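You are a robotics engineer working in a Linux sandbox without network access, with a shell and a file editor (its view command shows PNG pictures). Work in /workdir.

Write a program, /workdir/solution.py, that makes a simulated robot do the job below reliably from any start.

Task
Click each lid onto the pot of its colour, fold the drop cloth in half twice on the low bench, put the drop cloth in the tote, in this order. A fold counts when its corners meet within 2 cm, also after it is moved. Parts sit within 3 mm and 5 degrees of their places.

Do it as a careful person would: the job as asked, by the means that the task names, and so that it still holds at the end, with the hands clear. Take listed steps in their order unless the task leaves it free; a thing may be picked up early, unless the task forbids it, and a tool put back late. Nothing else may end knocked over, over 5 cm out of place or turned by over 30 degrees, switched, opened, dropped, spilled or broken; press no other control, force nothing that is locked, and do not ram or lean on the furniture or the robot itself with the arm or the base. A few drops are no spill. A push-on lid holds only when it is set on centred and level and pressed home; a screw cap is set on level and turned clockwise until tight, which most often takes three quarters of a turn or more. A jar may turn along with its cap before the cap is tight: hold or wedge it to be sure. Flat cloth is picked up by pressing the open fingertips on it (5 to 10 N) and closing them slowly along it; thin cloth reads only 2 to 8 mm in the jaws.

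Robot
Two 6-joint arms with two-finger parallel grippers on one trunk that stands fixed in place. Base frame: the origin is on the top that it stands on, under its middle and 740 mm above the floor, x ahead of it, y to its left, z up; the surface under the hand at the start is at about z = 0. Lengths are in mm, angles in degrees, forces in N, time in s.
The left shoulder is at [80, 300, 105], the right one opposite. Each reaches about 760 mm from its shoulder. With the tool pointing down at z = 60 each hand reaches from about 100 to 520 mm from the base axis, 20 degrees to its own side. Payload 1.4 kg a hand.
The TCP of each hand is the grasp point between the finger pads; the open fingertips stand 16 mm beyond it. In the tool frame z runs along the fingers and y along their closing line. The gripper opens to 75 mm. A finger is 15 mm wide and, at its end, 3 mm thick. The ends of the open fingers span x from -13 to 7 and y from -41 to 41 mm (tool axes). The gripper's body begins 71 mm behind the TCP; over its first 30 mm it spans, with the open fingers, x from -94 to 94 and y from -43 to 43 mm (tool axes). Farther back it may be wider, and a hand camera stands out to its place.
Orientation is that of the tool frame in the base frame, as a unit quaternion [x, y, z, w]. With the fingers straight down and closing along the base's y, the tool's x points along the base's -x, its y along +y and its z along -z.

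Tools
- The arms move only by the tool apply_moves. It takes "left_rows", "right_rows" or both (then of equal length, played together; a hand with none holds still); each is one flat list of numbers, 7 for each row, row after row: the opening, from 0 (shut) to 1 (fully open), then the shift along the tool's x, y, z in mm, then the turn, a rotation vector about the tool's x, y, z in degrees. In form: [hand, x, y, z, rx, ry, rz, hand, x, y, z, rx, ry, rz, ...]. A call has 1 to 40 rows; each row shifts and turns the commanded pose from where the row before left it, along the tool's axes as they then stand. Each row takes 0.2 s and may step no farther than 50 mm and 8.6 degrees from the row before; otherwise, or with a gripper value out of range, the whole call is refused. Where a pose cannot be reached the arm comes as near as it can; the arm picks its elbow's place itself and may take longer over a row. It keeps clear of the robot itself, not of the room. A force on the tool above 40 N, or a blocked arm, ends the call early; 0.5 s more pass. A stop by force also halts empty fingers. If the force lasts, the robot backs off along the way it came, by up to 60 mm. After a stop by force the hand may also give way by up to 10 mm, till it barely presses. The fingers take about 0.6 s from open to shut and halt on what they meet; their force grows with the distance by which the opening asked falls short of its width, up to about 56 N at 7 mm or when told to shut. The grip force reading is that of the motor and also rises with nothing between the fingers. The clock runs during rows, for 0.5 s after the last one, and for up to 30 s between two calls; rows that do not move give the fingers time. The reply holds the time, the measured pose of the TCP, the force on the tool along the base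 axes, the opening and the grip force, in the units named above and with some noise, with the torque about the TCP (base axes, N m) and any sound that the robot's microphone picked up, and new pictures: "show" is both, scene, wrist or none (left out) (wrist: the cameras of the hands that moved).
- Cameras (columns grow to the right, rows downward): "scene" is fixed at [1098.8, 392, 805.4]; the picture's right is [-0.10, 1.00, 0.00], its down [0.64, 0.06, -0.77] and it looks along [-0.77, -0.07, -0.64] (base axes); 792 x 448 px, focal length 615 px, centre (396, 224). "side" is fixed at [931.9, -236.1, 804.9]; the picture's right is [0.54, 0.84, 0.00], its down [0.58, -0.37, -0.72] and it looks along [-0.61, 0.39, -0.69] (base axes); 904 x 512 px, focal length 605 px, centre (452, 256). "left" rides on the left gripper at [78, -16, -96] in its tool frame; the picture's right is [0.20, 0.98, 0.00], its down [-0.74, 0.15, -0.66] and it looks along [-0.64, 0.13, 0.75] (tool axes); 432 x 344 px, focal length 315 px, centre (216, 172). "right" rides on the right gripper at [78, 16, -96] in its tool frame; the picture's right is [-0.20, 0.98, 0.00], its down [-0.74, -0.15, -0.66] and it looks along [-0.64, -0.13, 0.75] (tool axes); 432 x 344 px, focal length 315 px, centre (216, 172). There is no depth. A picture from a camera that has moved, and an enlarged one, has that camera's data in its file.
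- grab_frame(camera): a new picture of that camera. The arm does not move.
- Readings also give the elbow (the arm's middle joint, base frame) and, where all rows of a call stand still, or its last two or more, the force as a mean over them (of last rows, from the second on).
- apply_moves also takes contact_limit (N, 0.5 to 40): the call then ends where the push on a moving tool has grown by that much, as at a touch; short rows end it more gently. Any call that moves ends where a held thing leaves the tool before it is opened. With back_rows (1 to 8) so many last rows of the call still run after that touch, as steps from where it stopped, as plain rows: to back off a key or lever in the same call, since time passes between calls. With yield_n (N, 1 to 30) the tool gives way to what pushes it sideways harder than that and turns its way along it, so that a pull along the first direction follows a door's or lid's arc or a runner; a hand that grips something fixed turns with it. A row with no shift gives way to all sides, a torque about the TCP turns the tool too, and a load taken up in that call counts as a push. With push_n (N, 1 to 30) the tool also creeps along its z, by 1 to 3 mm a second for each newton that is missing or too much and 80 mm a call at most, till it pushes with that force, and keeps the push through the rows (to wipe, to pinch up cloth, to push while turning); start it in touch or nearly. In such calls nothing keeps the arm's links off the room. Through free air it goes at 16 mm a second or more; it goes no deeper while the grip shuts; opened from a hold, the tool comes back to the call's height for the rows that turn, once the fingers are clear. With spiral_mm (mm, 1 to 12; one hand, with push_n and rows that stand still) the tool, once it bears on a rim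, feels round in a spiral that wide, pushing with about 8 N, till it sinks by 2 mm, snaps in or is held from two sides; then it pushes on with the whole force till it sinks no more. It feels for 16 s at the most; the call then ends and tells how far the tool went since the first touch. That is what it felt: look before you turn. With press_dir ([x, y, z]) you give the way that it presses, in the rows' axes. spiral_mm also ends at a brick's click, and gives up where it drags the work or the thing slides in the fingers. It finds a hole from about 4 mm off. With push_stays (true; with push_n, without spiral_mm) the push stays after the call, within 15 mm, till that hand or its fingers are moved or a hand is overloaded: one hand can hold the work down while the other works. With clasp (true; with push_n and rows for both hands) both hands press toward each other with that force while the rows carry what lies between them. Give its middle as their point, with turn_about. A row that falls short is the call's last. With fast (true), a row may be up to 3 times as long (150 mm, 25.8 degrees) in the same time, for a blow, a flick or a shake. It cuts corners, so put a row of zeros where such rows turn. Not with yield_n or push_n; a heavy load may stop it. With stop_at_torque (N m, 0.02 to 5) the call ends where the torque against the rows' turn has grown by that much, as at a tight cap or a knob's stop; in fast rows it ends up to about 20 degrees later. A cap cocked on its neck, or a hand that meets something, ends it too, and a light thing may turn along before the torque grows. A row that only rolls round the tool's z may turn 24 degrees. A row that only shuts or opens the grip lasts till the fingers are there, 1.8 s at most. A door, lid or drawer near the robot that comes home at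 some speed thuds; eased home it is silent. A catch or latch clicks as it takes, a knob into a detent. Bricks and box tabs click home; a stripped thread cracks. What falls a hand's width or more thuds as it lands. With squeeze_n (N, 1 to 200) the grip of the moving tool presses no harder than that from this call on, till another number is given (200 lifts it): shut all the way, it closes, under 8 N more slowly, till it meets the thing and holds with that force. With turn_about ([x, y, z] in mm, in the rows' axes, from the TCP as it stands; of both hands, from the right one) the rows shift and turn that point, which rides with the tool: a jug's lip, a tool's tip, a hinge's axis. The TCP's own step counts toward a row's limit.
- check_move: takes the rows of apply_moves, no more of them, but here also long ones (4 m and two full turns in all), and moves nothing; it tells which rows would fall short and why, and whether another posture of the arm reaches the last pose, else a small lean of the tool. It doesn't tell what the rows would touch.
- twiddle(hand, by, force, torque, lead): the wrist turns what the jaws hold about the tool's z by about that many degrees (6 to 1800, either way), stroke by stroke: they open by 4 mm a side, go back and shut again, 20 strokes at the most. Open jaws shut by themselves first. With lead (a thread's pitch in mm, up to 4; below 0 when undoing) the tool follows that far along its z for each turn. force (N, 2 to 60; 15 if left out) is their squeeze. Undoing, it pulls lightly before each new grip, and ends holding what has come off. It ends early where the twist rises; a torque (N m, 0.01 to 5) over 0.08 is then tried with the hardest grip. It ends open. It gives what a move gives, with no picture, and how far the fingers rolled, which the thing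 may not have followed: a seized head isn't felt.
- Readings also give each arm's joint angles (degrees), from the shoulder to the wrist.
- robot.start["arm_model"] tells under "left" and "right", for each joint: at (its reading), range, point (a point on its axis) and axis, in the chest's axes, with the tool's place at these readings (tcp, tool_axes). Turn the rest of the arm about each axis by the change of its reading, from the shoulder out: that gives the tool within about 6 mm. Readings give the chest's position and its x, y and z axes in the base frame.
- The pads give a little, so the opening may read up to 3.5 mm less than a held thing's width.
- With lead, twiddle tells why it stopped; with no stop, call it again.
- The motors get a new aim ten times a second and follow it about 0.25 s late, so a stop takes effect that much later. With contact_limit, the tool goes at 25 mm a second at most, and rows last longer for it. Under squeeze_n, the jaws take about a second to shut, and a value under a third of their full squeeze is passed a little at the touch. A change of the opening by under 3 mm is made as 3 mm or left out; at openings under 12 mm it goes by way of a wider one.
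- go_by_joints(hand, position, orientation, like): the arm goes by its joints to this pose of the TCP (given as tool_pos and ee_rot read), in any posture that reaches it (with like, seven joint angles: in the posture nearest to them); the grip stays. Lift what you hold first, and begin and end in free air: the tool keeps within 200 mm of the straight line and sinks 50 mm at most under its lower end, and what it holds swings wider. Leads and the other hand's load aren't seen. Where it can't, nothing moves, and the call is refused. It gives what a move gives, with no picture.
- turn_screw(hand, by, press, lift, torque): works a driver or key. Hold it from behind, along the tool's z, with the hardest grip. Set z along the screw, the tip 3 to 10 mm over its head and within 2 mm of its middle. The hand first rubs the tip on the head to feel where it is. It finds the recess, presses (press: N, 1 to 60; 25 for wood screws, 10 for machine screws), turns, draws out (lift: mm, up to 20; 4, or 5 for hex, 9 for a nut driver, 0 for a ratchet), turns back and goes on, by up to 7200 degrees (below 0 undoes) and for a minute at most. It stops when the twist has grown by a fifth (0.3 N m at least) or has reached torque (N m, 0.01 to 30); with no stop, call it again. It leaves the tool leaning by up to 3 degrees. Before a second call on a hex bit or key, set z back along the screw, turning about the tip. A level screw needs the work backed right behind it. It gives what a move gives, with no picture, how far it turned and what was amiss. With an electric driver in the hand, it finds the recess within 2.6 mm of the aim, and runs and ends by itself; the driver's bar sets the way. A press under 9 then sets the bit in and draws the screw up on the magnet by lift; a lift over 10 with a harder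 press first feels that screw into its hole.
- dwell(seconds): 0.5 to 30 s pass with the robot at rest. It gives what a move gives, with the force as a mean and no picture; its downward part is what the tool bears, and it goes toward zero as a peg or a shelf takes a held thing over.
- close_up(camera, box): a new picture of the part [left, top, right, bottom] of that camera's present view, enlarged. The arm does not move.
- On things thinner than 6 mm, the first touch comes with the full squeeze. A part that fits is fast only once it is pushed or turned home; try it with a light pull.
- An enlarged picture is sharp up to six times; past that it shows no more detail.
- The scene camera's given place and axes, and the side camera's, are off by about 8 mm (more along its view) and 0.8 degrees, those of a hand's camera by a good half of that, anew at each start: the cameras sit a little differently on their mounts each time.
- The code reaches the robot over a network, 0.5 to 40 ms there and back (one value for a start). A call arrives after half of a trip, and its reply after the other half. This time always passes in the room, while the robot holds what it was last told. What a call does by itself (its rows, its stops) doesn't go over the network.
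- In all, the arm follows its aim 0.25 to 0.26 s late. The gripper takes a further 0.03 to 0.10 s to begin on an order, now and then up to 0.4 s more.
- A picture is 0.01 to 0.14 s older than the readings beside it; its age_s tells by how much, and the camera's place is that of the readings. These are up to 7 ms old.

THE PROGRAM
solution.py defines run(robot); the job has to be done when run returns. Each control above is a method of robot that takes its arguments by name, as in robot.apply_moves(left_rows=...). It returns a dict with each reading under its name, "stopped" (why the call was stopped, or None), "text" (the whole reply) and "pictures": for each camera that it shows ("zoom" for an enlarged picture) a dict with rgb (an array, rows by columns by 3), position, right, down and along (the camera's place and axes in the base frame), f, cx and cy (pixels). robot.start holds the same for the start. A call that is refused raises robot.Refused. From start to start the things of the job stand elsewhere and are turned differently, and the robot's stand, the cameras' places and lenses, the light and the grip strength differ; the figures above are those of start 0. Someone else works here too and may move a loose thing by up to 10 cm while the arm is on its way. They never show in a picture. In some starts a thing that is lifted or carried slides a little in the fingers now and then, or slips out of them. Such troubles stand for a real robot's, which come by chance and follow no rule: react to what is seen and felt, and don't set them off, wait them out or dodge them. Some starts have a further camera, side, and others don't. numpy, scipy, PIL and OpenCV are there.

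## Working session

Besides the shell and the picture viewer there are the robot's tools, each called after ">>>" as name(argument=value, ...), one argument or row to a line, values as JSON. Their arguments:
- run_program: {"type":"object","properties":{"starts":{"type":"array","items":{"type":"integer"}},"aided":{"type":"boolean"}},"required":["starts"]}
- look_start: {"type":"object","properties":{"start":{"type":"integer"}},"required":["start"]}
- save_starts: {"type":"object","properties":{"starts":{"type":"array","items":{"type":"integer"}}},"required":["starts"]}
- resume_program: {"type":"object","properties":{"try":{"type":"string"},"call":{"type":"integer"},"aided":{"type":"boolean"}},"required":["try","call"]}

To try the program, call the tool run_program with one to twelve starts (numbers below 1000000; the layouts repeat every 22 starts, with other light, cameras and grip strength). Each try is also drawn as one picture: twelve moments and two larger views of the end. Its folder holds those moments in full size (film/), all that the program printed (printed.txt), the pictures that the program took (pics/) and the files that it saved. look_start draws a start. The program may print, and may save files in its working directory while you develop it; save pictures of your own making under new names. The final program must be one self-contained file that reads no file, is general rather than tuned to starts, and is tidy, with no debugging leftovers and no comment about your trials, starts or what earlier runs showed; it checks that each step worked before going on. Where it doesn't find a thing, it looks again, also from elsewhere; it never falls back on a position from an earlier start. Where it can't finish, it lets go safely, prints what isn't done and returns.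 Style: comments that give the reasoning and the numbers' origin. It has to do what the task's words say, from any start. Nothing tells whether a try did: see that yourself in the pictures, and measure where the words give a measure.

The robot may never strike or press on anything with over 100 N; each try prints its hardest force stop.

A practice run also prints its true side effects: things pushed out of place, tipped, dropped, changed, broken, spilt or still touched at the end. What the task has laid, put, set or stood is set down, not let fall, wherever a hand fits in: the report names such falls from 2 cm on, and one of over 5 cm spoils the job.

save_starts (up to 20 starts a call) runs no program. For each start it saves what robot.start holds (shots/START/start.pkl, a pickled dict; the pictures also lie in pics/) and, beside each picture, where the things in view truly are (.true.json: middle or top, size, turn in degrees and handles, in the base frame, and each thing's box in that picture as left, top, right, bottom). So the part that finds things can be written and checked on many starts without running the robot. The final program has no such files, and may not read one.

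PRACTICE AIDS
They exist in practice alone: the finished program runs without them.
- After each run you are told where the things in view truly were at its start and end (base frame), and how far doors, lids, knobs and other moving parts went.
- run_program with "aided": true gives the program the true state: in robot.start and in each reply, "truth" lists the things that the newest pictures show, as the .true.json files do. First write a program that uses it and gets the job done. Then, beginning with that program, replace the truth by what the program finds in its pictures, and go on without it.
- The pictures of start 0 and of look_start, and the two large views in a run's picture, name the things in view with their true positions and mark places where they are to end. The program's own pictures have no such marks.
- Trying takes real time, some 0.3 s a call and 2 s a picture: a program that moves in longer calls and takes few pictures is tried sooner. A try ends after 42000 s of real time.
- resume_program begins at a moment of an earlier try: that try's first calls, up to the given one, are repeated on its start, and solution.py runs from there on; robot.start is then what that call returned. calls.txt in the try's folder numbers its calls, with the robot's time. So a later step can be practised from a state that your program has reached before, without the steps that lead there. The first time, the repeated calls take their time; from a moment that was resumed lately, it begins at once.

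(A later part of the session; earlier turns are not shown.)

View /workdir/view/a.png

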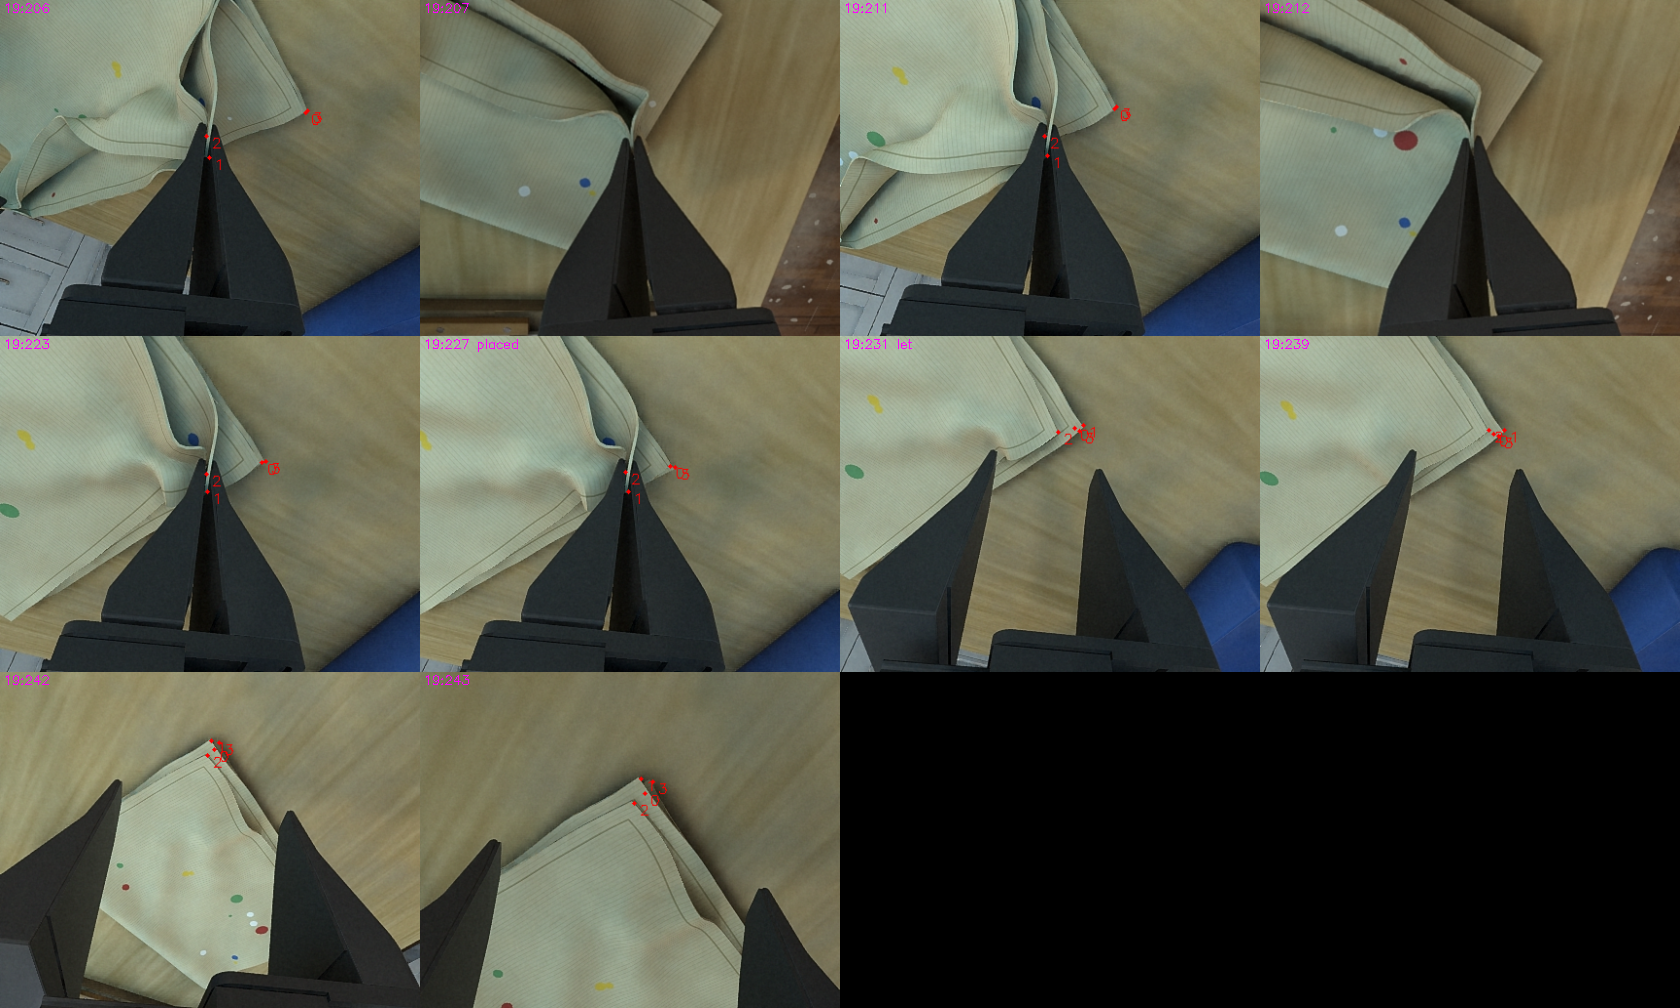

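```bash
cd /workdir; for r in runs/09[5-9]* runs/10[0-8]*; do grep -A1 "## \(squared\|end\) t" $r/notes.txt | grep "L2 L3" | sed "s/top.*//; s/^/$(basename $r) /" ; done | cut -c1-130 | head -70; grep -h "measured None" runs/10[0-8]*/notes.txt | cut -c1-200 | head -30; grep -h "# measured" runs/10[0-8]*/notes.txt | wc -l; cat exp/lab_two.py | cut -c1-400 | head -30
```

```text
095_start19 170:   ## L2 L3 L4 [[2, 2, 1], [28, -4, 5], [13, -8, 9]] MAX 29 
096_start19 202:   ## L2 L3 L4 [[11, -4, 0], [-94, -129, 2], [21, -4, 0]] MAX 170 
096_start19 279:   ## L2 L3 L4 [[24, -14, 0], [-166, -94, 77], [-201, 53, -4]] MAX 236 
097_start19 175:   ## L2 L3 L4 [[5, 1, 0], [6, -4, 6], [1, -17, 7]] MAX 19 
097_start19 253:   ## L2 L3 L4 [[7, 7, 0], [29, 3, 3], [20, -5, 7]] MAX 29 
098_start19 88:   ## L2 L3 L4 [[10, -15, -3], [10, -24, -5], [4, -39, -7]] MAX 40 
099_start19 122:   ## L2 L3 L4 [[9, -7, 0], [13, -19, 7], [0, -25, 8]] MAX 26 
100_start19 60:   ## L2 L3 L4 [[9, -3, 0], [7, -1, 6], [9, -12, 9]] MAX 17 
103_start1 209:   ## L2 L3 L4 [[74, -178, 0], [-108, -157, 6], [-12, -112, 0]] MAX 193 
103_start1 817:   ## L2 L3 L4 [[-117, -117, 7], [59, -263, -5], [140, -243, 2]] MAX 286 
103_start14 281:   ## L2 L3 L4 [[142, -99, 34], [9, -205, -7], [53, -93, -7]] MAX 205 
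103_start14 792:   ## L2 L3 L4 [[23, -4, 3], [11, 10, 1], [32, 12, 3]] MAX 34 
103_start14 887:   ## L2 L3 L4 [[7, 6, -17], [3, 25, -19], [23, 19, -19]] MAX 35 
103_start15 237:   ## L2 L3 L4 [[57, -180, 13], [-104, -151, 7], [-7, -102, 0]] MAX 190 
103_start15 322:   ## L2 L3 L4 [[9, -304, -20], [-224, -331, -26], [94, -34, 8]] MAX 437 
103_start15 547:   ## L2 L3 L4 [[-265, -329, -63], [-30, -217, -57], [-32, 108, -51]] MAX 495 
103_start15 853:   ## L2 L3 L4 [[-329, 76, 0], [-32, 75, 0], [-43, -343, 10]] MAX 508 
103_start16 195:   ## L2 L3 L4 [[174, -184, 1], [-5, -239, 4], [49, -87, 0]] MAX 253 
103_start21 203:   ## L2 L3 L4 [[75, -192, 0], [-96, -195, 24], [1, -114, 0]] MAX 219 
103_start21 298:   ## L2 L3 L4 [[-153, -266, 6], [-437, -337, 8], [-11, -241, 0]] MAX 552 
103_start21 813:   ## L2 L3 L4 [[12, 8, 0], [344, -32, 12], [332, -18, 7]] MAX 346 
103_start3 254:   ## L2 L3 L4 [[59, -193, -10], [-125, -155, -7], [-45, -82, -10]] MAX 202 
103_start3 640:   ## L2 L3 L4 [[-1, 2, -11], [-320, 56, -20], [-320, 57, -9]] MAX 326 
103_start3 872:   ## L2 L3 L4 [[-23, -8, 15], [0, -315, 6], [-100, -320, 0]] MAX 336 
103_start6 232:   ## L2 L3 L4 [[66, -204, 55], [-130, -206, 16], [-27, -125, 0]] MAX 244 
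103_start6 975:   ## L2 L3 L4 [[-10, 7, -4], [5, 1, -7], [7, -1, -9]] MAX 20 
103_start6 1039:   ## L2 L3 L4 [[-13, 2, -4], [-2, 1, -8], [-2, 8, -9]] MAX 14 
103_start9 269:   ## L2 L3 L4 [[122, -150, 19], [-63, -205, 6], [5, -120, -2]] MAX 214 
104_start0 410:   ## L2 L3 L4 [[67, -232, 0], [-110, -160, 11], [-2, -113, 0]] MAX 242 
104_start0 869:   ## L2 L3 L4 [[-23, 14, -3], [5, -41, 13], [-15, -91, 5]] MAX 105 
104_start17 258:   ## L2 L3 L4 [[182, -133, 6], [0, -262, 0], [57, -124, 0]] MAX 262 
104_start17 859:   ## L2 L3 L4 [[-10, 20, -4], [-356, 8, -4], [-330, 0, -2]] MAX 357 
104_start20 265:   ## L2 L3 L4 [[104, -195, -1], [-75, -184, -1], [16, -101, -1]] MAX 221 
104_start20 742:   ## L2 L3 L4 [[-23, -16, 6], [-333, -18, 19], [-330, -16, 0]] MAX 334 
104_start20 1126:   ## L2 L3 L4 [[5, -12, 8], [-10, 8, -4], [-3, 8, -1]] MAX 28 
104_start21 218:   ## L2 L3 L4 [[70, -195, 0], [-99, -191, 25], [-1, -114, 0]] MAX 217 
104_start24 217:   ## L2 L3 L4 [[-15, -206, 46], [-116, -175, 8], [-2, -116, 0]] MAX 212 
104_start24 661:   ## L2 L3 L4 [[5, 7, -5], [339, 33, -13], [319, 23, -11]] MAX 341 
104_start27 281:   ## L2 L3 L4 [[139, -137, 16], [9, -219, 2], [52, -124, -3]] MAX 219 
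104_start27 658:   ## L2 L3 L4 [[12, 14, -2], [-6, -7, 6], [164, -124, 12]] MAX 207 
104_start27 737:   ## L2 L3 L4 [[19, 13, 0], [-2, -21, 7], [156, -130, 13]] MAX 203 
104_start27 848:   ## L2 L3 L4 [[-10, -50, -21], [34, 29, 46], [12, -29, 215]] MAX 238 
104_start29 211:   ## L2 L3 L4 [[179, -129, 0], [0, -261, 38], [37, -117, 0]] MAX 264 
104_start29 598:   ## L2 L3 L4 [[2, 3, 8], [-120, -182, 2], [7, -25, 4]] MAX 221 
104_start29 683:   ## L2 L3 L4 [[-17, -11, 2], [-118, -173, 2], [1, -28, 8]] MAX 210 
104_start32 237:   ## L2 L3 L4 [[98, -190, 0], [-105, -200, 13], [7, -111, 0]] MAX 226 
104_start34 214:   ## L2 L3 L4 [[90, -116, 53], [-8, -227, 15], [51, -108, 0]] MAX 228 
104_start40 234:   ## L2 L3 L4 [[2, -193, 70], [-127, -171, 8], [-1, -107, 0]] MAX 213 
104_start40 589:   ## L2 L3 L4 [[-3, 3, 0], [21, -21, 2], [-4, -37, 15]] MAX 42 
104_start40 654:   ## L2 L3 L4 [[-8, 0, 2], [14, -27, 5], [-22, -36, 15]] MAX 45 
104_start8 253:   ## L2 L3 L4 [[53, -169, 0], [-80, -155, 15], [-17, -120, 0]] MAX 177 
104_start8 784:   ## L2 L3 L4 [[4, 10, 0], [340, 24, 0], [350, -6, 0]] MAX 350 
104_start9 204:   ## L2 L3 L4 [[134, -157, 11], [-55, -188, 3], [18, -113, -1]] MAX 206 
108_start19 245:   ## L2 L3 L4 [[-5, -1, 4], [-3, 5, 4], [-10, -1, 8]] MAX 13 
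108_start19 294:   ## L2 L3 L4 [[-4, 0, 2], [-3, 5, 2], [-1, 4, 8]] MAX 9 
108_start19 331:   ## L2 L3 L4 [[-4, -1, 2], [-2, 5, 2], [0, 4, 8]] MAX 9 
108_start19 368:   ## L2 L3 L4 [[-4, -1, 2], [-2, 6, 2], [-3, 7, 14]] MAX 16 
50
PERM=[0,1,2,3]
def once19(robot):
    m=load(robot,'085_start19',Stower,'short');m.take(robot.start)
    for a in m.arms:
        a.wound=np.zeros(6);a.push=np.zeros(3);a.hold=None;a.grip=min(1,a.opening/JAW);m.reset_aim(a);a.wish=a.pose[1]
    return m,{m.near:Corner(V(378,391,1),-72*DEG),m.far:Corner(V(221.3,70.7,1),17*DEG)}
_see=see
def see(m,text,arm=None,corner=None,shoot=True):
    _see(m,text,arm,corner,shoot)
    t=[t for t in m.robot.truth if t['name']=='drop cloth']
    if t and not arm:
        c=truth_corners(m)[PERM];d=c[:,None]-c;o=np.array(t[0]['corners']);e=o[np.abs(norm(o-c[0])-250).argmin()]-c[0];R=turn(2,heading(e)+np.pi/2)
        note('  ## L2 L3 L4',((c[[3,2,1]]-c[0])@R).round().astype(int).tolist(),'MAX %.0f'%norm(d).max(),'top',t[0]['top_z'],'tip',((m.near.tip-c[0])@R).round(),'outline',((o-c[0])@R).round().astype(int).tolist())
_check=Folder.check_stack
def quick(s,arm,corner,layers): return corner,5grep: runs/101_start0/notes.txt: No such file or directory
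grep: runs/101_start1/notes.txt: No such file or directory
grep: runs/101_start14/notes.txt: No such file or directory
grep: runs/101_start15/notes.txt: No such file or directory
grep: runs/101_start16/notes.txt: No such file or directory
grep: runs/101_start17/notes.txt: No such file or directory
grep: runs/101_start20/notes.txt: No such file or directory
grep: runs/101_start21/notes.txt: No such file or directory
grep: runs/101_start3/notes.txt: No such file or directory
grep: runs/101_start6/notes.txt: No such file or directory
grep: runs/101_start8/notes.txt: No such file or directory
grep: runs/101_start9/notes.txt: No such file or directory
```

```bash
cd /workdir; cat > /tmp/e.py <<'EOF'
from sub import *
# chart
sub('g_chart.py','''        # In a stack, the ways from the apex to the top layer's corner and to a covered one.
        self.top, self.covered = None, np.zeros(3)
''','''        # In a stack, the ways from the apex to the top layer's corner and to those of the lower half.
        self.top, self.under = None, np.zeros((1, 3))
''')
between('g_chart.py','''    @property
    def gap(self):''','''    @property
    def square(self):''','''    @property
    def edges(self):
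        return np.array([self.edge(side)[0] for side in (-1, 1)])

    @property
    def known(self):
        return self.under if self.top is None else np.vstack([self.under, self.top])

    @property
    def gap(self):
        """How far the top layer's corner lies from the farthest of the others, or from the apex."""
        return np.inf if self.top is None else max(norm(self.top), norm(self.under - self.top).max())

''')
sub('g_chart.py','''        corner.hems = np.array([self.stitches(corner, side) for side in (-1, 1)])
        note('stack',''','''        corner.hems = np.array([self.stitches(corner, side) for side in (-1, 1)])
        corner.under = expected.under
        note('stack',''')
sub('g_chart.py','''        right, left = (Corner(UP, outline.inward).edge(side)[0] for side in (-1, 1))
''','''        right, left = outline.edges
''')
sub('g_chart.py','''0.3, 0, 1) * self.at(self.seen, points)''','''0.3, 0, 1) * self.at(self.bare, points)''')
# hands
sub('f_hands.py','''    # -- planning -------------------------------------------------------------
''','''    @property
    def floor(self):
        """The way up from the bench to what the cloth lies on."""
        return Tote.FLOOR * self.stowed * UP

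    # -- planning -------------------------------------------------------------
''')
# pinches
between('h_spread.py','def scoop(inset','class Hold:','''# The fingertips stand on the bench to both sides of an end. That gets all that lies there, but
# can crush a corner for good.
SCOOP = Pinch(20, 57, 20)


def nip(layers, side, shift=0.0):
    """One fingertip stands on the cloth, about 32 mm in and 1 mm higher for each layer; the other
    bears on the bench beyond the corner. Such a corner drops flat again."""
    return Pinch(10.7 + 0.8 * layers, 41, 16 + 3 * layers, layers, side * 90 * DEG,
                 (0.6 + 1.3 * layers) * DEG, shift)


def skim(side, stack, tilt=-3 * DEG):
    """A nip of a stack's top alone. The outer fingertip floats, 2 mm lower at each try, so that
    the first thing it meets is the top layer's corner. The inner one stands still."""
    top = 10 * along(stack.inward) if stack.top is None else stack.top
    return Pinch(8, 41, 21, 1, side * 90 * DEG, tilt, top + 3 * UP, 30, 4,
                 ((0, 0), (2.5, 0), (5, 0), (7.5, 0)))


''')
sub('h_spread.py','''        self.setbacks = 0
''','''        self.tilt, self.setbacks = pinch.tilt, 0
''')
s=open('src/h_spread.py').read().replace('scoop(20)','SCOOP');open('src/h_spread.py','w').write(s)
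sub('h_spread.py','''        return Chart(shot, at_height(centre, 0), half, self.room, step,
                     z + Tote.FLOOR * self.stowed, self.stowed)''','''        return Chart(shot, at_height(centre, 0), half, self.room, step, z + self.floor[2], self.stowed)''')
sub('h_spread.py','''        place, tool = pinch.place(corner), pinch.tilted(tool, corner)''','''        place, tool = pinch.place(corner) + self.floor, pinch.tilted(tool, corner)''')
sub('h_spread.py','''Pinch(0, 60, 0, shift=(Tote.FLOOR + 3 * LAYER) * UP)''','''Pinch(0, 60, 0, shift=LAYER * UP)''')
# fold
sub('i_fold.py','''    doubts = 0  # how often a stack's top corner did not show

''','')
sub('i_fold.py','''                if not (loose and self.leaves_layer(arm, corner)):
                    return corner
                self.begin_anew("a layer of the cloth has stayed behind")
''','''                # Two layers never read less than 1.8 mm, but a single one may read more.
                if not (loose and (arm.opening < 1.75 or self.leaves_layer(arm, corner))):
                    return corner
''')
between('i_fold.py','    def set_down_on(self','    def pat(self','''    def lower_onto(self, lower, layers, shift=0.0):
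        """Brings the held corners down on these, or so far beside them. The held cloth may draw
        the lower one along, so this gives its corners as they lie in the end."""
        def tips(up):
            return {arm: c.place + shift + turn(2, c.inward) @ arm.hold.inset + (up + layers) * UP + self.floor
                    for arm, c in lower.items()}

        self.carry({arm: [tip] for arm, tip in tips(16).items()}, speed=50, rest=1)
        before = lower
        lower = {arm: self.chart_below(arm, corner, 80, 8).stack(corner, 14) or corner
                 for arm, corner in lower.items()}
        note('drawn along', [(lower[arm].place - before[arm].place) @ turn(2, before[arm].inward) for arm in lower])
        self.carry({arm: [tip] for arm, tip in tips(7).items()}, speed=50, rest=1)
        for arm, tip in tips(5).items():
            self.settle(arm, tip, 2, 3)
            note('placed', arm.name, arm.tip - tip, 'yaw off', wrap(yaw_of(arm.pose[1]) - lower[arm].inward - arm.hold.yaw) / DEG, 'inset', arm.hold.inset, 'lower', lower[arm])
            see(self, 'placed', arm, lower[arm])
        return lower

''')
sub('i_fold.py','''[c.place + inset * along(c.inward) + up * UP for inset, up in stops]''','''[c.place + self.floor + inset * along(c.inward) + up * UP for inset, up in stops]''')
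between('i_fold.py','''        edges = np.array([lower.edge(side)[0]''','    def lay_again','''        grown = np.maximum(lower.edges @ (lower.place - seen.place) - 3, 0)
        if layers == 2 and stack.top is not None:
            grown *= lower.edges @ stack.top < 4
        stack.under = lower.under + grown @ lower.edges
        note('gap', arm.name, stack.gap, 'under', (stack.under @ turn(2, stack.inward)).round().tolist())
        return stack

''')
sub('i_fold.py','''            top = 10 * along(stacks[arm].inward) if stacks[arm].top is None else stacks[arm].top
            self.take_stack(arm, stacks[arm], skim(frame.side, top), spread=15''','''            self.take_stack(arm, stacks[arm], skim(frame.side, stacks[arm]), spread=15''')
sub('i_fold.py','''            self.set_down_on(lower)
            self.pat(lower)
            stacks''','''            lower = self.lower_onto(lower, 2)
            self.let_go(self.arms, 45)
            self.pat(lower)
            stacks''')
between('i_fold.py','    def fold_again(self','    def lift_off(self','''    def fold_again(self, stacks):
        """Gives the corners of the side where the two halves meet."""
        side = self.take_side(self.side_of(self.frame_of(stacks)[0]), stacks[self.far])
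        see(self, 'side')
        self.turn_side(side, SIDE_WAY)
        see(self, 'dragged')
        self.turn_side(Frames(side(DRAGGED), side.yaw, side.side), ARC_OVER)
        lower = self.find_stacks(side)
        lower[self.near].under = stacks[self.near].known
        stack = self.end_fold(lower)
        see(self, 'laid')
        save(self, 'twice', lower={**lower, self.near: stack})
        lower[self.near] = self.match_stack(self.near, stack, sure=False)
        return lower

    def end_fold(self, lower):
        """Lays the held side on this one. Gives the stack of the open corners."""
        far, near = self.far, self.near
        # The open corners matter most, so the hands go by them.
        edge, width = self.frame_of(lower)
        edge.origin = edge(0, width - HALF_LONG)
        self.turn_side(edge, ARC_END)
        # The far hand lets go first, so that the side is never taut between the two.
        far.wish = far.pose[1]
        self.carry({far: [edge(-20, 20, 14)]}, speed=50, rest=1)
        self.lift_off([far])
        self.carry({far: [at_height(far.tip, 110)]})
        self.among(self.drapes(50), lambda: self.park(lower[far].place[None], [far]))
        self.follow({near: joint_line(near.q, self.upright(near, near.tip, yaw_of(near.pose[1]), near.q))}, 80)
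        near.wish = near.pose[1]
        near.hold.inset *= [0.8, -1, 1]  # turned over, with the outer layer a little short
        corner = self.chart_below(near, lower[near], 80, 8).stack(lower[near], 20) or lower[near]
        corner = self.lower_onto({near: corner}, 5, corner.under.mean(0))[near]
        self.lift_off([near])
        see(self, 'let', near, corner)
        self.pat({near: corner})
        return self.look_over(near, corner, 4)

    def look_under(self, arm, stack):
        """Folds the held top of a stack back. Gives the corner of the rest, if there is one."""
        inward, apex = along(stack.inward), stack.place + self.floor
        self.carry({arm: [arm.tip + 20 * inward + 30 * UP, apex + 90 * inward + 55 * UP]}, speed=80, rest=1)
        shot = self.enlarge(self.hand_shot(arm), box_corners(apex + 25 * inward, [60, 60, 5]))
        chart = self.chart(shot, apex, 110, 0.5, 2 * LAYER)
        chart.hide(arm.tip - 8 * inward, inward)
        rest = chart.stack(stack, 30)
        if rest:
            rest.top = chart.top_corner(rest)
            # The lower half is uncovered as far as the outline has shrunk; 4 mm of that may be a slip.
            covered, shrunk = (stack.under @ stack.edges.T).min(0), stack.edges @ (rest.place - stack.place)
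            left = covered - shrunk * (shrunk > 4)
            rest.under = stack.under + (left * (left > 4) - covered) @ stack.edges
            note('rest gap', rest.gap, 'covered', covered, 'shrunk', shrunk)
        see(self, 'under %s' % (None if not rest or rest.top is None else rest.top @ turn(2, rest.inward)), arm, rest or stack, False)
        return rest

    def match_stack(self, arm, stack, sure):
        """Takes the top of the four open corners up and lays it on the middle of the rest, till they
        meet; at least once, unless the rest is sure to. Where the rest is loose itself, the top
        goes on its uppermost corner, and the next nip reaches deeper. Gives the stack."""
        pinch = skim(self.near.side, stack, -DEG)
        for allowed in np.linspace(GAP_ALLOWED - 4, GAP_ALLOWED, 7):
            if sure and stack.gap < allowed + 2 * self.stowed:
                break
            try:
                seen = self.take_stack(arm, stack, pinch, spread=15, both_ways=True)
            except Trouble:
                sure = True
                break
            tilt, rest = arm.hold.tilt, self.look_under(arm, seen)
            sure = bool(rest) and rest.gap < allowed
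            if not rest:
                shift, tilt = at_height(pinch.shift, 0), tilt - 2 * DEG
            elif sure or rest.top is None:
                shift = (rest.known.min(0) + rest.known.max(0)) / 2
            else:
                shift, tilt = rest.top, tilt + 2.5 * DEG
            rest = self.lower_onto({arm: rest or seen}, 4, shift)[arm]
            self.let_go([arm], 45)
            self.pat({arm: Corner(rest.place + shift, rest.inward)})
            stack = self.look_over(arm, rest, 4)
            see(self, 'squared')
            pinch = skim(self.near.side, stack, tilt)
        if not sure or stack.gap > GAP_ALLOWED:
            self.begin_anew("the cloth's corners do not meet")
        return stack

''')
sub('i_fold.py','def take_side(self, side, top):','def take_side(self, side, stack):')
sub('i_fold.py','nip(2, -side.side, 0 if top is None else 0.5 * top)','nip(2, -side.side, stack.known.mean(0))')
# stow
sub('j_stow.py','''WAY_IN = ((-150, -95, 105), (-60, -95, 115), (25, -85, 110))
WAY_ROUND = ((75, -48, 90), (96, 40, 70), (88, 116, 30))
''','''WAY_IN = np.array([(-150, -95, 105), (-60, -95, 115), (25, -85, 110)])
WAY_ROUND = np.array([(75, -48, 90), (96, 40, 70), (88, 116, 30)])


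def entering(way, entry):
    """The same way if it enters so much nearer to the tote's middle."""
    first, last = WAY_IN[0, 1], WAY_ROUND[-1, 1]
    return way + np.outer(entry * (last - way[:, 1]) / (last - first), [0, 1, 0])
''')
sub('j_stow.py','''        places = scoop(26).place(corners)
        cost = (self.strain_at_bench(self.stower, places, corners.inward, 20, True, 69, alone=True)[0] / 2''','''        places = nip(4, 1).place(corners)
        cost = (self.strain_at_bench(self.stower, places, corners.inward + np.pi / 2, 15, True, 41, alone=True)[0] / 2''')
between('j_stow.py','    def way_to_tote(','    # -- over the rim','''    def way_to_tote(self, tip, tail, tote, entry):
        """The hand's stops, round the cloth till that trails behind it, and on over the rim."""
        stops = [at_height(tip, 15)]
        for goal in entering(WAY_IN, entry):
            while tote.measure(stops[-1])[0] < goal[0] - 25 and len(stops) < 30:
                pull = heading(stops[-1] - tail)
                swing = np.clip(wrap(heading(tote(*goal) - stops[-1]) - pull), -SWING, SWING)
                tip = stops[-1] + 50 * along(pull + swing)
                tail = tip + HITCH * unit(at_height(tail - tip, 0))
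                stops.append(at_height(tip, np.clip(150 - self.from_tote(tip), 28, goal[2])))
        return np.array(stops)

    def plan_entry(self, tip, tail, tote):
        """The entry after which the cloth's long side ends up along the tote's. A tail that
        swings out over the bench's front edge hangs there and comes in up to 19 degrees askew."""
        def misfit(entry):
            stops = np.vstack([self.way_to_tote(tip, tail, tote, entry), tote(*entering(WAY_ROUND, entry).T)])
            tails = trail(tip, tail, stops)
            askew = 19 * DEG * np.clip((110 - self.from_front(tails).min()) / 70, 0, 1)
            return abs(heading(tote.measure(stops[-1]) - tote.measure(tails[-1])) + askew - TRAIL)

        return min(range(-20, 61, 10), key=misfit)

    def leading_side(self, corner, tote):
        """The side from which to nip this corner, so that the way winds the wrist up less."""
        tail = corner.place + HITCH * along(corner.inward)
        stops = self.way_to_tote(corner.place, tail, tote, 0)
        rolls = heading(trail(corner.place, tail, stops) - stops) - heading(stops - self.stower.base)
        return min((-1, 1), key=lambda side: np.abs(wrap(rolls + side * np.pi / 2)).max())

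''')
between('j_stow.py','        corner = self.take_stack(arm, corner, scoop','        # Raising the hand','''        corner = self.take_stack(arm, corner, nip(4, self.leading_side(corner, tote)), spread=20)
        see(self, 'scooped')
        tail = arm.tip + HITCH * along(corner.inward)
        entry = self.plan_entry(arm.tip, tail, tote)
        stops = self.way_to_tote(arm.tip, tail, tote, entry)
        note('entry', entry, 'way', np.array(stops).round().tolist())
        tail = self.drag(arm, stops, tail)
        self.find_tote(self.tote.place)
        tail = self.drag(arm, self.tote_frame(packet.side)(*entering(WAY_ROUND, entry).T), tail)
''')
sub('j_stow.py','''        gap = self.check_stack(arm, self.packet_corner(packet, 1), 4, GAP_ALLOWED).gap
''','''        gap = self.match_stack(arm, self.measure_stack(arm, self.packet_corner(packet, 1), 4), sure=True).gap
''')
EOF
PYTHONPATH=. python3 /tmp/e.py; grep -n "scoop(\|check_stack\|set_down_on\|\.covered" src/*.py exp/util.py exp/lab_two.py exp/lab_nip.py dev/mock*.py | cut -c1-160; cat dev/mock_more.py | cut -c1-200; awk -F: '$1>=737 && $1<=860' runs/104_start27/notes.txt | grep -v "carry\|##" | cut -c1-200 | head -40
```

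```text
exp/lab_two.py:14:_check=Folder.check_stack
exp/lab_nip.py:47:    m.set_down_on(lower);see(m,'folded')
dev/mock.py:59:    for a in m.arms: a.hold=Hold(a,Corner(a.tip,0),scoop(20),1);a.opening=2
import itertools
_tops=itertools.cycle([20,3,3,3,25,3,25,3,3,3,3,3,3])
_tc=Chart.top_corner
def tc(s,o): _tc(s,o);return next(_tops)*along(o.inward)
Chart.top_corner=tc
def fp(s,e): _fp(s,e);return e
_fp=Stower.find_packet;Stower.find_packet=fp
739: rim 100 []
739: RESULT ["the cloth's corners are not seen to meet"]
741: tote 0.9909208 [504.8 253.2  -0.2]
747: pinch left Corner([503.8 264.2] in -6 angle 90 straight 0.00 hems [0. 0.]) yaw -6.47 lean 10.00
753: pressed [-2.5  0.6 -9.5] [-1.4, 0.7, 0.5] level -0.06
755: shut [501.8 264.3   5.6] 0.00 40.80
757: TROUBLE the fingers missed the cloth 
762: tote 0.9855697 [504.8 253.3  -0.2]
762: frame [240.  -39.9   0. ] 30.00 cost 16.45
776: pinch left Corner([500.8 264.3] in -6 angle 90 straight 0.00 hems [0. 0.]) yaw -6.46 lean 10.00
782: pressed [ -6.6   0.8 -12.7] [-1.5, -0.3, 1.5] level -0.09
784: shut [493.4 265.7  -0.8] 0.50 0.40
786: TROUBLE the fingers missed the cloth 
792: tote 0.98298794 [504.8 253.3  -0.2]
792: frame [240.  -39.9   0. ] 30.00 cost 16.44
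806: pinch left Corner([503.8 267.3] in -6 angle 90 straight 0.00 hems [0. 0.]) yaw -6.46 lean 10.00
810: pressed [ -4.1   1.  -15.9] [0.2, -0.5, 7.2] level 0.18
812: shut [499.6 269.4  -1.6] 7.30 28.70
813:   # shut left tip [-4.1  1.2 -2.4] o 7.30 {1: [28, 58, 18]}
814:    ! 1267.90 stopped in row 12 (left hand): the held thing left the tool; the commanded pose is now the measured one ['stopped in row 12 (left hand): the held thing left the tool; the commanded p
815: TROUBLE the cloth was not carried through: stopped in row 12 (left hand): the held thing left the tool; the commanded pose is now the measured one 
820: tote 0.4300044 [469.2 218.3   0. ]
825: tote 0.8343321 [504.8 253.4  -0.3]
825: frame [240.  -39.9   0. ] 30.00 cost 16.41
839: pinch left Corner([557.8 249.4] in -6 angle 90 straight 0.00 hems [0. 0.]) yaw -6.45 lean 20.00
842: pressed [ -3.9   2.7 -12.3] [0.6, 0.3, 3.8] level 0.70
844: shut [554.4 256.2   2. ] 6.80 37.70
845:   # shut left tip [-4.   6.4  1.2] o 6.80 {1: [-20, 1, 12]}
848: frame [270.  -59.9   0. ] 45.00 cost 2.10
850: shake left [109, 43]
858: tail [270.  -59.9   0. ] Corner([340.   52.6] in 40 angle 90 straight 0.00 hems [0. 0.]) ahead 129.05 length 280.00
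858: frame [250.  -99.9   0. ] 45.00 cost 1.60
860: shake left [109, 0]
```

```bash
cd /workdir; grep -n "def send" -A82 src/b_motion.py | cut -c1-170; grep -h "left the tool" runs/10[2-4]*/notes.txt | grep -v TROUBLE | wc -l; grep -h "TROUBLE" runs/10[2-4]*/notes.txt | cut -d' ' -f2- | sed 's/[0-9]\+/N/g' | cut -c1-130 | sort | uniq -c | sort -rn
```

```text
96:    def send(self, aims, grips=None, **options):
97-        """Takes each arm's aims, one a row. False if the robot stopped on the way."""
98-        count = len(next(iter(aims.values())))
99-        poses = {arm: arm.forward(np.vstack([arm.aim, aims[arm]])) for arm in aims}
100-        rows = {arm: [] for arm in aims}
101-        stride = 3 if options.get("fast") else 1
102-        for k in range(count):
103-            steps = {arm: (p[k + 1] - p[k], to_rotvec(r[k].T @ r[k + 1]))
104-                     for arm, (p, r) in poses.items()}
105-            parts = int(max(max(norm(shift) / ROW_SHIFT, norm(rotvec) / ROW_TURN)
106-                            for shift, rotvec in steps.values()) / stride) + 1
107-            for arm, (shift, rotvec) in steps.items():
108-                if grips and arm in grips:
109-                    arm.grip = float(np.clip(grips[arm][k], 0, 1))
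110-                for i in range(parts):
111-                    axes = poses[arm][1][k] @ from_rotvec(rotvec * i / parts)
112-                    rows[arm].append([arm.grip, *(shift @ axes / parts), *(rotvec / parts / DEG)])
113-        for first in range(0, len(next(iter(rows.values()))), 40):
114-            try:
115-                self.take(self.robot.apply_moves(**options, **{
116-                    arm.name + "_rows": np.round(rows[arm][first:first + 40], 4).ravel().tolist()
117-                    for arm in rows}))
118-                short = "out of reach" in self.reply["text"]
119-                self.stop = self.reply["stopped"] or ("out of reach" if short else None)
120-            except self.robot.Refused as refusal:
121-                self.stop = str(refusal)
122-                note('refused', refusal)
123-            if self.stop:
124-                for arm in aims:
125-                    self.reset_aim(arm)
126-                return False
127-        for arm in aims:
128-            arm.aim = np.array(aims[arm][-1])
129-        return True
130-
131-    def reset_aim(self, arm):
132-        """After a stop the robot's own aim is unknown. Going to where the hand is sets it."""
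133-        try:
134-            self.take(self.robot.go_by_joints(
135-                hand=arm.name, position=self.reply[arm.name + "_tool_pos"],
136-                orientation=self.reply[arm.name + "_ee_rot"]))
137-        except self.robot.Refused:
138-            pass
139-        arm.aim, arm.lead = arm.reading.copy(), np.zeros(6)
140-        arm.push, arm.wound = np.zeros(3), np.zeros(6)
141-
142-    def take(self, reply):
143-        self.reply = reply
144-        self.sounds += " ".join(line for line in reply["text"].split("\n") if "heard" in line)
145-        for arm in self.arms:
146-            arm.read(reply)
147-
148-    def follow(self, paths, speed=180.0, rest=0, ease=(2, 3)):
149-        """Plays paths of true joint angles (of equal length) together, at this speed of
150-        the TCP in mm/s, easing in and out over so many rows."""
151-        cost = 0
152-        for arm, path in paths.items():
153-            if arm.room_in_joints(path).min() < min(arm.room_in_joints(arm.q), 0) - 0.5 * DEG:
154-                raise Trouble(f"the {arm.name} arm cannot reach")
155-            place, tool = arm.forward(path)
156-            angle = norm(to_rotvec(np.swapaxes(tool[:-1], 1, 2) @ tool[1:]))
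157-            angle = np.maximum(angle, np.abs(np.diff(path, axis=0)).max(1) / 1.5)
158-            cost = np.maximum(cost, np.maximum(norm(np.diff(place, axis=0)) / (0.2 * speed),
159-                                               angle / (DEG * np.clip(speed / 25, 3, 7.5))))
160-        cost = np.r_[0, np.cumsum(cost + 1e-9)]
161-        rows = np.arange(1, int(cost[-1] + sum(ease) / 2) + 1)
162-        pace = np.minimum(1, np.minimum(rows / ease[0], rows[::-1] / ease[1]))
163-        marks = np.cumsum(pace) / pace.sum() * cost[-1]
164-        marks = np.r_[marks, [marks[-1]] * rest]
165-        return self.send({arm: self.aims_for(arm, np.stack([np.interp(marks, cost, j) for j in path.T], 1))
166-                          for arm, path in paths.items()})
167-
168-    @staticmethod
169-    def aims_for(arm, path):
170-        """The motors' aims for these true joint angles. Each joint's leads by its friction."""
171-        wanted = arm.read_angles(path)
172-        trail = arm.friction(wanted)
173-        trail[:, 0] += BACKLASH
174-        now = arm.reading - [arm.slack, 0, 0, 0, 0, 0]
175-        # What friction and pressing do not explain of the present lag is sag; it holds nearby.
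176-        sag = np.clip(arm.aim - arm.reading - arm.lead - arm.wound, -1.5 * DEG, 1.5 * DEG)
177-        leads = []
178-        for step, most in zip(np.diff(np.vstack([now, wanted]), axis=0), trail):
7
     38 TROUBLE no corner of the cloth lies flat 
      7 TROUBLE a corner of the cloth is not to be had 
      5 TROUBLE the cloth was not carried through: out of reach 
      2 TROUBLE the fingers missed the cloth 
      2 TROUBLE the cloth was not carried through: stopped in row N (left hand): the held thing left the tool; the commanded pose is now t
      2 TROUBLE the cloth lies out of the right hand's reach 
      1 TROUBLE the cloth was not carried through: stopped in row N (right hand): the held thing left the tool; the commanded pose is now 
      1 TROUBLE the cloth has slipped out 
      1 TROUBLE a corner of the cloth is not in sight 
```

```bash
cd /workdir; grep -B4 "TROUBLE the cloth was not carried through: out of reach" runs/10[2-4]*/notes.txt | cut -c1-420 | sed 's/runs\///; s/notes.txt//' | head -40
```

```text
103_start15/-442: shut [276.8 249.6   8.3] 1.50 51.80
103_start15/-443:   # shut right tip [14.6  7.   7.2] o 1.50 {2: [19, -2, 7]}
103_start15/-443: carry {'right': array([380.,   0., 540.]), 'left': array([380., 250., 540.])} gap 0.77 clear [31, 103]
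103_start15/-444:    ! 736.70 None ['right hand out of reach, approached as far as the arm can: row 4 (row 4: the arm would meet the other arm; short by 12.0 mm and 3.0 degrees)']
103_start15/:444: TROUBLE the cloth was not carried through: out of reach 
--
104_start0/-817: carry {'right': array([242.4, 244.5, 480. ])} gap 22.37 clear [24]
104_start0/-818: shake right [0, 0]
104_start0/-819: carry {'right': array([242.4, 244.5, 400. ])} gap -17.05 clear [18]
104_start0/-820:    ! 1303.00 None ['right hand out of reach, approached as far as the arm can: row 5 (row 5: the arm would meet the other arm; short by 6.0 mm and 2.0 degrees)']
104_start0/:821: TROUBLE the cloth was not carried through: out of reach 
--
104_start0/-823: carry {'right': array([242.4, 244.5, 480. ])} gap -14.60 clear [20]
104_start0/-824: shake right [0, 109]
104_start0/-825: carry {'right': array([242.4, 244.5, 400. ])} gap -16.33 clear [18]
104_start0/-826:    ! 1313.90 None ['right hand out of reach, approached as far as the arm can: row 7 (row 7: the arm would meet the other arm; short by 6.0 mm and 2.0 degrees)']
104_start0/:827: TROUBLE the cloth was not carried through: out of reach 
--
104_start29/-935: pressed [-0.9 -0.5  4.4] [0.2, -3.5, 9.0] level -1.50
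104_start29/-937: shut [285.5 250.3   8.5] 0.00 31.40
104_start29/-938: carry {'right': array([286.5, 250.6, 110. ])} gap -20.31 clear [20]
104_start29/-939:    ! 1497.90 None ['right hand out of reach, approached as far as the arm can: row 3 (row 3: the arm would meet the other arm; short by 22.0 mm and 1.0 degrees)']
104_start29/:940: TROUBLE the cloth was not carried through: out of reach 
--
104_start34/-745: carry {'right': array([380. , -27.5, 540. ]), 'left': array([380. , 304.9, 540. ])} gap -18.23 clear [26, 87]
104_start34/-746:    ! 1243.20 None ['right hand out of reach, approached as far as the arm can: row 5 (row 5: the arm would meet the other arm; short by 12.0 mm and 5.0 degrees)', 'the left forearm leant on something, up to 11 N']
104_start34/-747:    ! 1244.00 None ['the right forearm leant on something, up to 5 N']
104_start34/-748:    ! 1244.70 None ['the left forearm leant on something, up to 4 N']
104_start34/:748: TROUBLE the cloth was not carried through: out of reach 
```

```bash
cd /workdir; python3 dev/ov.py 104 | cut -c1-1500
```

```text
== 104_start0 137@205 trouble: the red lid is not where it was|263@376 trouble: the red lid does not go over the rim|443 span 480 l2r r0r|471 span 259 l1F r0r|509 span 573 l2F r0r|539 span 339 l2F r3F|562 put|594 nipped l1F r0F|654 placed l2F r0F|658 folded|669 patted|767@1190 !! the cloth lies out of the right hand's reach|813 span 371 l3r r2r|821@1303 !! the cloth was not carried through: out of reach|827@1314 !! the cloth was not carried through: out of reach|909 span 344 l3r r1N|944 span 586 l3N r1N|973 span 324 l3N r2F|995@1617 !! no corner of the cloth lies flat|1033 span 584 l3N r1N|1063 span 341 l0F r1N
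== 104_start17 55@112 trouble: the green lid is not where it was|290 span 562 l3N r1r|318 span 308 l0F r1r|354 span 541 l3F r1r|385 span 328 l3F r2F|431 put|460 nipped l0F r1F|514 span 324 l0N r1F|554 span 583 l0N r2F|584 span 326 l3F r2F|631 put|686 nipped l0F r1F|714 placed l0F r1F|718 folded|729 patted|749@1267 WOULD the cloth's corners do not meet|816@1375 !! a corner of the cloth is not to be had|890 span 524 l1N r3r|954 span 415 l0N r3r|990 span 586 l0N r2N|1019 span 332 l3F r2N
== 104_start20 99@163 trouble: the blue lid has to be taken anew|298 span 510 l0r r2r|328 span 227 l0r r1F|368 span 549 l0r r2F|397 span 326 l3F r2F|453 span 318 l3N r2F|491 span 584 l3N r1F|520 span 330 l0F r1F|540 put|570 nipped l3F r2F|619 placed l3F r2F|623 folded|634 patted|708@1149 !! a corner of the cloth is not to be had|775 span 585 l0N r2N|804 span 327 l0N r1F|840 span 602 l0N r2F|870 span 356 l3F r2F|899 put|929 nipped l0F r1F|957 placed l0F r1F|961 folded|972 patted|1082 side l3r r0r|1085 dragged l3r r0r|1091 creep l3r r0r|1096 creep l3r r0r|1101 creep l3r r0r|1110 placed l3r r0r|1115 folded|1126 squared
== 104_start21 266 span 519 l2r r0N|296 span 331 l1F r0N|329 span 585 l2F r0N|360 span 319 l2F r3F|406 span 320 l2F r3N|440 span 587 l1F r3N|462@777 !! no corner of the cloth lies flat|504 span 587 l1F r3r|542 span 308 l2F r3r|578 span 554 l1F r3r|611 span 428 l1F r2N|646 span 546 l0r r2N|671@1149 !! no corner of the cloth lies flat|702 span 476 l0r r2r|731 span 273 l3F r2r|753@1294 !! no corner of the cloth lies flat|790 span 524 l0r r2r|815@1398 !! no corner of the cloth lies flat|864 span 573 l0r r2N|893 span 331 l3F r2N|915@1593 !! no corner of the cloth lies flat|950 span 570 l0r r2N|981 span 277 l0r r1F|1003@1745 !! no corner of the cloth lies flat
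== 104_start24 141@210 trouble: the red lid is not where it was|256 span 464 l2r r0r|287 span 349 l2r r3F|312@493 !! no corner of the cloth lies flat|348 span 573 l2r r0N|378 span 337 l1F r0N|416 span 590 l2F r0N|446 span 329 l2F r3F|470 put|500 nipped l1F r0F|527 placed l1F r0F|531 folded|542 patted|634@1012 !! a corner of the cloth is not to be had|735 span 369 l1r r3N|768 span 352 l1r r3N|809 span 344 l1r r3N|855 span 376 l1r r3N|892 span 570 l1r r3N|920 span 278 l1r r0F|963 span 565 l1r r3F|993 span 310 l2F r3F|1014 put|1044 nipped l1F r0F
== 104_start27 120@192 trouble: the yellow lid has slipped out|204@315 trouble: the red lid is not where it was|324 span 341 l2N r0r|361 span 585 l2N r0r|389 span 281 l1F r0r|429 span 555 l2F r0r|458 span 329 l2F r3F|478 put|508 nipped l1F r0F|532 placed l1F r0F|536 folded|547 patted|614 side l2r r2r|617 dragged l2r r2r|623 creep l1r r2r|628 creep l1r r2r|633 creep l1r r2r|642 placed l1r r2r|647 folded|658 squared|676@1080 WOULD the cloth's corners do not meet|695 scooped l1r|698 stow l1r|703 stow l1r|714 stowed|732@1155 WOULD the cloth's corners do not meet|739@1160 RESULT ["the cloth's corners are not seen to meet"]|757@1182 !! the fingers missed the cloth|786@1226 !! the fingers missed the cloth|815@1268 !! the cloth was not carried through: stopped in row 12 (lef|888 span 269 l1r r3N|925 span 588 l1N r3N|953 span 290 l1N r0F|975@1545 !! no corner of the cloth lies flat|1009 span 520 l1N r3r|1031@1646 !! no corner of the cloth lies flat|1065 span 496 l1N r3r|1093 span 266 l1N r0F
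== 104_start29 250 span 487 l0r r2N|280 span 330 l3F r2N|324 span 583 l0F r2N|354 span 323 l0F r1F|383 put|413 nipped l3F r2F|440 placed l0F r2F|444 folded|455 patted|554 side l1r r2r|557 dragged l1r r2r|563 creep l1r r2r|568 creep l1r r2r|573 creep l1r r2r|582 placed l1r r2r|587 folded|598 squared|616@941 WOULD the cloth's corners do not meet|653@1007 !! a corner of the cloth is not in sight|718 span 585 l3N r1N|746 span 307 l0F r1N|768@1197 !! no corner of the cloth lies flat|811 span 489 l3r r1N|855 span 432 l3r r0N|891 span 581 l2r r0N|919 span 301 l2r r3F|940@1498 !! the cloth was not carried through: out of reach|975 span 519 l2r r0r|1001 span 264 l1F r0r|1039 span 573 l2F r0r|1069 span 330 l2F r3F|1098 put
== 104_start32 54@108 trouble: the green lid is not where it was|286 span 535 l2r r0r|308@503 !! no corner of the cloth lies flat|342 span 484 l2r r1N|364@606 !! no corner of the cloth lies flat|393 span 449 l2r r1N|415@702 !! no corner of the cloth lies flat|450 span 406 l2r r1r|498 span 532 l3N r1r|535 span 591 l3N r1N|565 span 299 l0F r1N|602 span 585 l3F r1N|666 span 468 l3F r0N|708 span 572 l2r r0N|736 span 301 l2r r3F|775 span 574 l2r r0F|797@1374 !! no corner of the cloth lies flat|832 span 540 l2N r0F|860 span 299 l2N r3F|899 span 553 l2N r0F|927@1612 !! no corner of the cloth lies flat|962 span 575 l2r r0F|989 span 277 l2r r3F
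== 104_start34 248 span 549 l2N r0N|284 span 280 l1F r0N|321 span 540 l2F r0N|350 span 325 l2F r3F|397 span 329 l2N r3F|434 span 593 l2N r0F|477 span 452 l3N r0F|514 span 559 l3N r1r|542 span 300 l0F r1r|579 span 573 l3F r1r|608 span 339 l3F r2F|628 put|658 nipped l0F r1F|661@1088 !! the cloth was not carried through: stopped in row 4 (left|697 span 590 l3N r1F|725 span 295 l3N r2F|748@1244 !! the cloth was not carried through: out of reach|790 span 551 l3r r1F|822 span 412 l3r r0N|861 span 579 l2r r0N|893 span 407 l2r r1N|930 span 589 l3N r1N|959 span 321 l3N r2F|999 span 584 l3N r1F|1029 span 324 l0F r1F
== 104_start40 266 span 479 l0N r2r|302 span 262 l3F r2r|340 span 582 l0F r2r|370 span 330 l0F r1F|390 put|420 nipped l3F r2F|451 placed l3F r2F|455 folded|466 patted|545 side l1r r1r|548 dragged l1r r2r|554 creep l1r r1r|559 creep l1r r1r|564 creep l1r r1r|573 placed l1r r1r|578 folded|589 squared|607@925 WOULD the cloth's corners do not meet|625 scooped l1r|629 stow l1r|634 stow l1r|645 stowed|649@986 WOULD the cloth's corners do not meet|656@991 RESULT ["the cloth's corners are not seen to meet"]|720 span 312 l1r r3N|758 span 575 l1r r3N|795 span 365 l1r r0F|843 span 579 l1r r3N|873 span 337 l2F r3N|909 span 592 l1F r3N|978 span 316 l1F r0F|1010 put|1041 nipped l2F r3F|1090 span 335 l2N r3F
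== 104_start8 93@153 trouble: the blue lid has to be taken anew|284 span 586 l0N r2N|315 span 334 l0N r1F|337@538 !! no corner of the cloth lies flat|372 span 545 l0N r2r|406 span 412 l1N r2r|445 span 582 l1N r3r|471 span 259 l2F r3r|510 span 589 l1F r3r|539 span 332 l1F r0F|559 put|611 nipped l2F r3F|655 placed l2F r3F|659 folded|670 patted|696@1107 WOULD the cloth's corners do not meet|758@1202 !! a corner of the cloth is not to be had|824 span 406 l0N r1N|854 span 334 l0N r1F|876@1411 !! no corner of the cloth lies flat|918 span 361 l0N r2r|962 span 354 l3N r1r|1001 span 567 l3N r1N|1031 span 321 l0F r1N|1068 span 576 l3F r1N
== 104_start9 237 span 558 l0N r2r|271 span 450 l1N r2r|308 span 544 l1N r3r|335 span 199 l2F r3r|370 span 474 l0F r3r|392@644 !! no corner of the cloth lies flat|422 span 445 l0F r2r|452 span 345 l1F r2r|488 span 468 l0F r2r|510@854 !! no corner of the cloth lies flat|546 span 536 l0F r2r|572 span 232 l3F r2r|608 span 534 l0F r2r|638 span 320 l0F r1F|683 put|715 nipped l3F r2F|761@1302 !! the cloth has slipped out|797 span 592 l3F r1N|825 span 314 l0F r1N|873 span 588 l3F r1N|902 span 340 l3F r2F|928 put|958 nipped l0F r1F|1008 placed l3F r1F|1012 folded|1023 patted
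```

```bash
cd /workdir; cat > /tmp/e.py <<'EOF'
from sub import *
sub('f_hands.py','''        if not self.send({arm: arm.aim + stir}, {arm: np.zeros(8)}, squeeze_n=50):
            self.bear(arm, -force * UP)
            self.send({arm: [arm.aim] * 2}, squeeze_n=50)
''','''        if not self.send({arm: arm.aim + stir}, {arm: np.zeros(8)}, squeeze_n=50):
            self.bear(arm, -force * UP)
        for _ in range(2):
            if arm.squeeze < 42 and arm.opening > 0.3:
                self.send({arm: arm.aim + stir[:4]}, squeeze_n=50)
''')
between('f_hands.py','''        paths = {arm: self.tip_path(arm, through([arm.tip, *stops]''','    def look_at','''        for _ in range(2):
            paths = {arm: self.tip_path(arm, through([arm.tip, *stops], max(4, 48 // len(stops))),
                                        (wishes or {}).get(arm)) for arm, stops in ways.items()}
            note('carry', {a.name: ways[a][-1] for a in ways}, 'gap', [int(self.gap_between(a, paths[a], paths.get(self.other(a))).min()) for a in paths][0], 'clear', [int(self.clearance(a, paths[a], touch=60).min()) for a in paths])
            if self.follow(paths, speed, rest, ease):
                return
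            # Where cloth gives in the jaws, the robot takes it for lost.
            if "left the tool" not in self.stop or any(arm.opening < 0.4 for arm in ways):
                break
        raise Trouble(f"the cloth was not carried through: {self.stop}")

''')
EOF
PYTHONPATH=. python3 /tmp/e.py; sed -i 's/scoop(20)/SCOOP/' dev/mock.py; sed -i '/^_check=Folder.check_stack/d;/^def quick/d' exp/lab_two.py; sed -i 's/m.set_down_on(lower)/m.lower_onto(lower,2);m.let_go(m.arms,45)/' exp/lab_nip.py; tail -3 exp/lab_two.py | cut -c1-100; python3 build.py exp/util.py; cd dev; timeout 550 python3 mock.py 103_start3 103_start9 2>&1 | tail -12 | cut -c1-200; cat flaps.py | cut -c1-220
```

```text
    if t and not arm:
        c=truth_corners(m)[PERM];d=c[:,None]-c;o=np.array(t[0]['corners']);e=o[np.abs(norm(o-c[0])-2
        note('  ## L2 L3 L4',((c[[3,2,1]]-c[0])@R).round().astype(int).tolist(),'MAX %.0f'%norm(d).m
103_start3 [] clock 1165 cpu 89
103_start9 [] clock 1198 cpu 76
"""flaps.py RUN ok|bad : first hand view after each flap, plus truth"""
from kept import *
import re
ims=[]
for d in sorted(glob.glob('/workdir/runs/%s*'%sys.argv[1])):
    try: L=open(d+'/notes.txt').read().split('\n')
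    except Exception: continue
    ev=[]
    for i,l in enumerate(L):
        if '## flaps' in l:
            res=next((x for x in L[i+1:] if 'TROUBLE' in x or '## span' in x),'')
            prev=next(x for x in L[i::-1] if '## span' in x)
            h=''.join(' '+a+b+c+':'+e for a,b,e,c in re.findall(r"\('([lr])', (\d), (\d+), [\d.]+, '(\w)'\)",prev))
            ev.append((int(l.split(':')[0]),'bad' if 'TROUBLE' in res else 'ok',prev.split('span ')[1][:3]+h))
    if not ev: continue
    S=[s for s in shots(d.split('/')[-1]) if s.name.split(':')[0]==d.split('/')[-1].replace('_start','/')]
    for n,res,t in ev:
        if res!=sys.argv[2]: continue
        s=next((s for s in S if s.hand and s.call>n),None)
        if s is None: continue
        im=s.rgb.copy()
        if s.corners is not None:
            for k,u in enumerate(s.pixel(s.corners)): cv2.circle(im,tuple(int(x) for x in u),3,(255,0,0),-1);cv2.putText(im,str(k),(int(u[0])+5,int(u[1])+12),0,.5,(255,0,0),1)
        im=cv2.resize(im,(340,271),interpolation=cv2.INTER_AREA)
        ims.append(label(im,s.name[4:]+' '+t))
print(len(ims));sheet(ims[:25],5,'/workdir/view/a.png')
```

```bash
cd /workdir/dev; python3 flaps.py 104 bad
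```

```text
22
```

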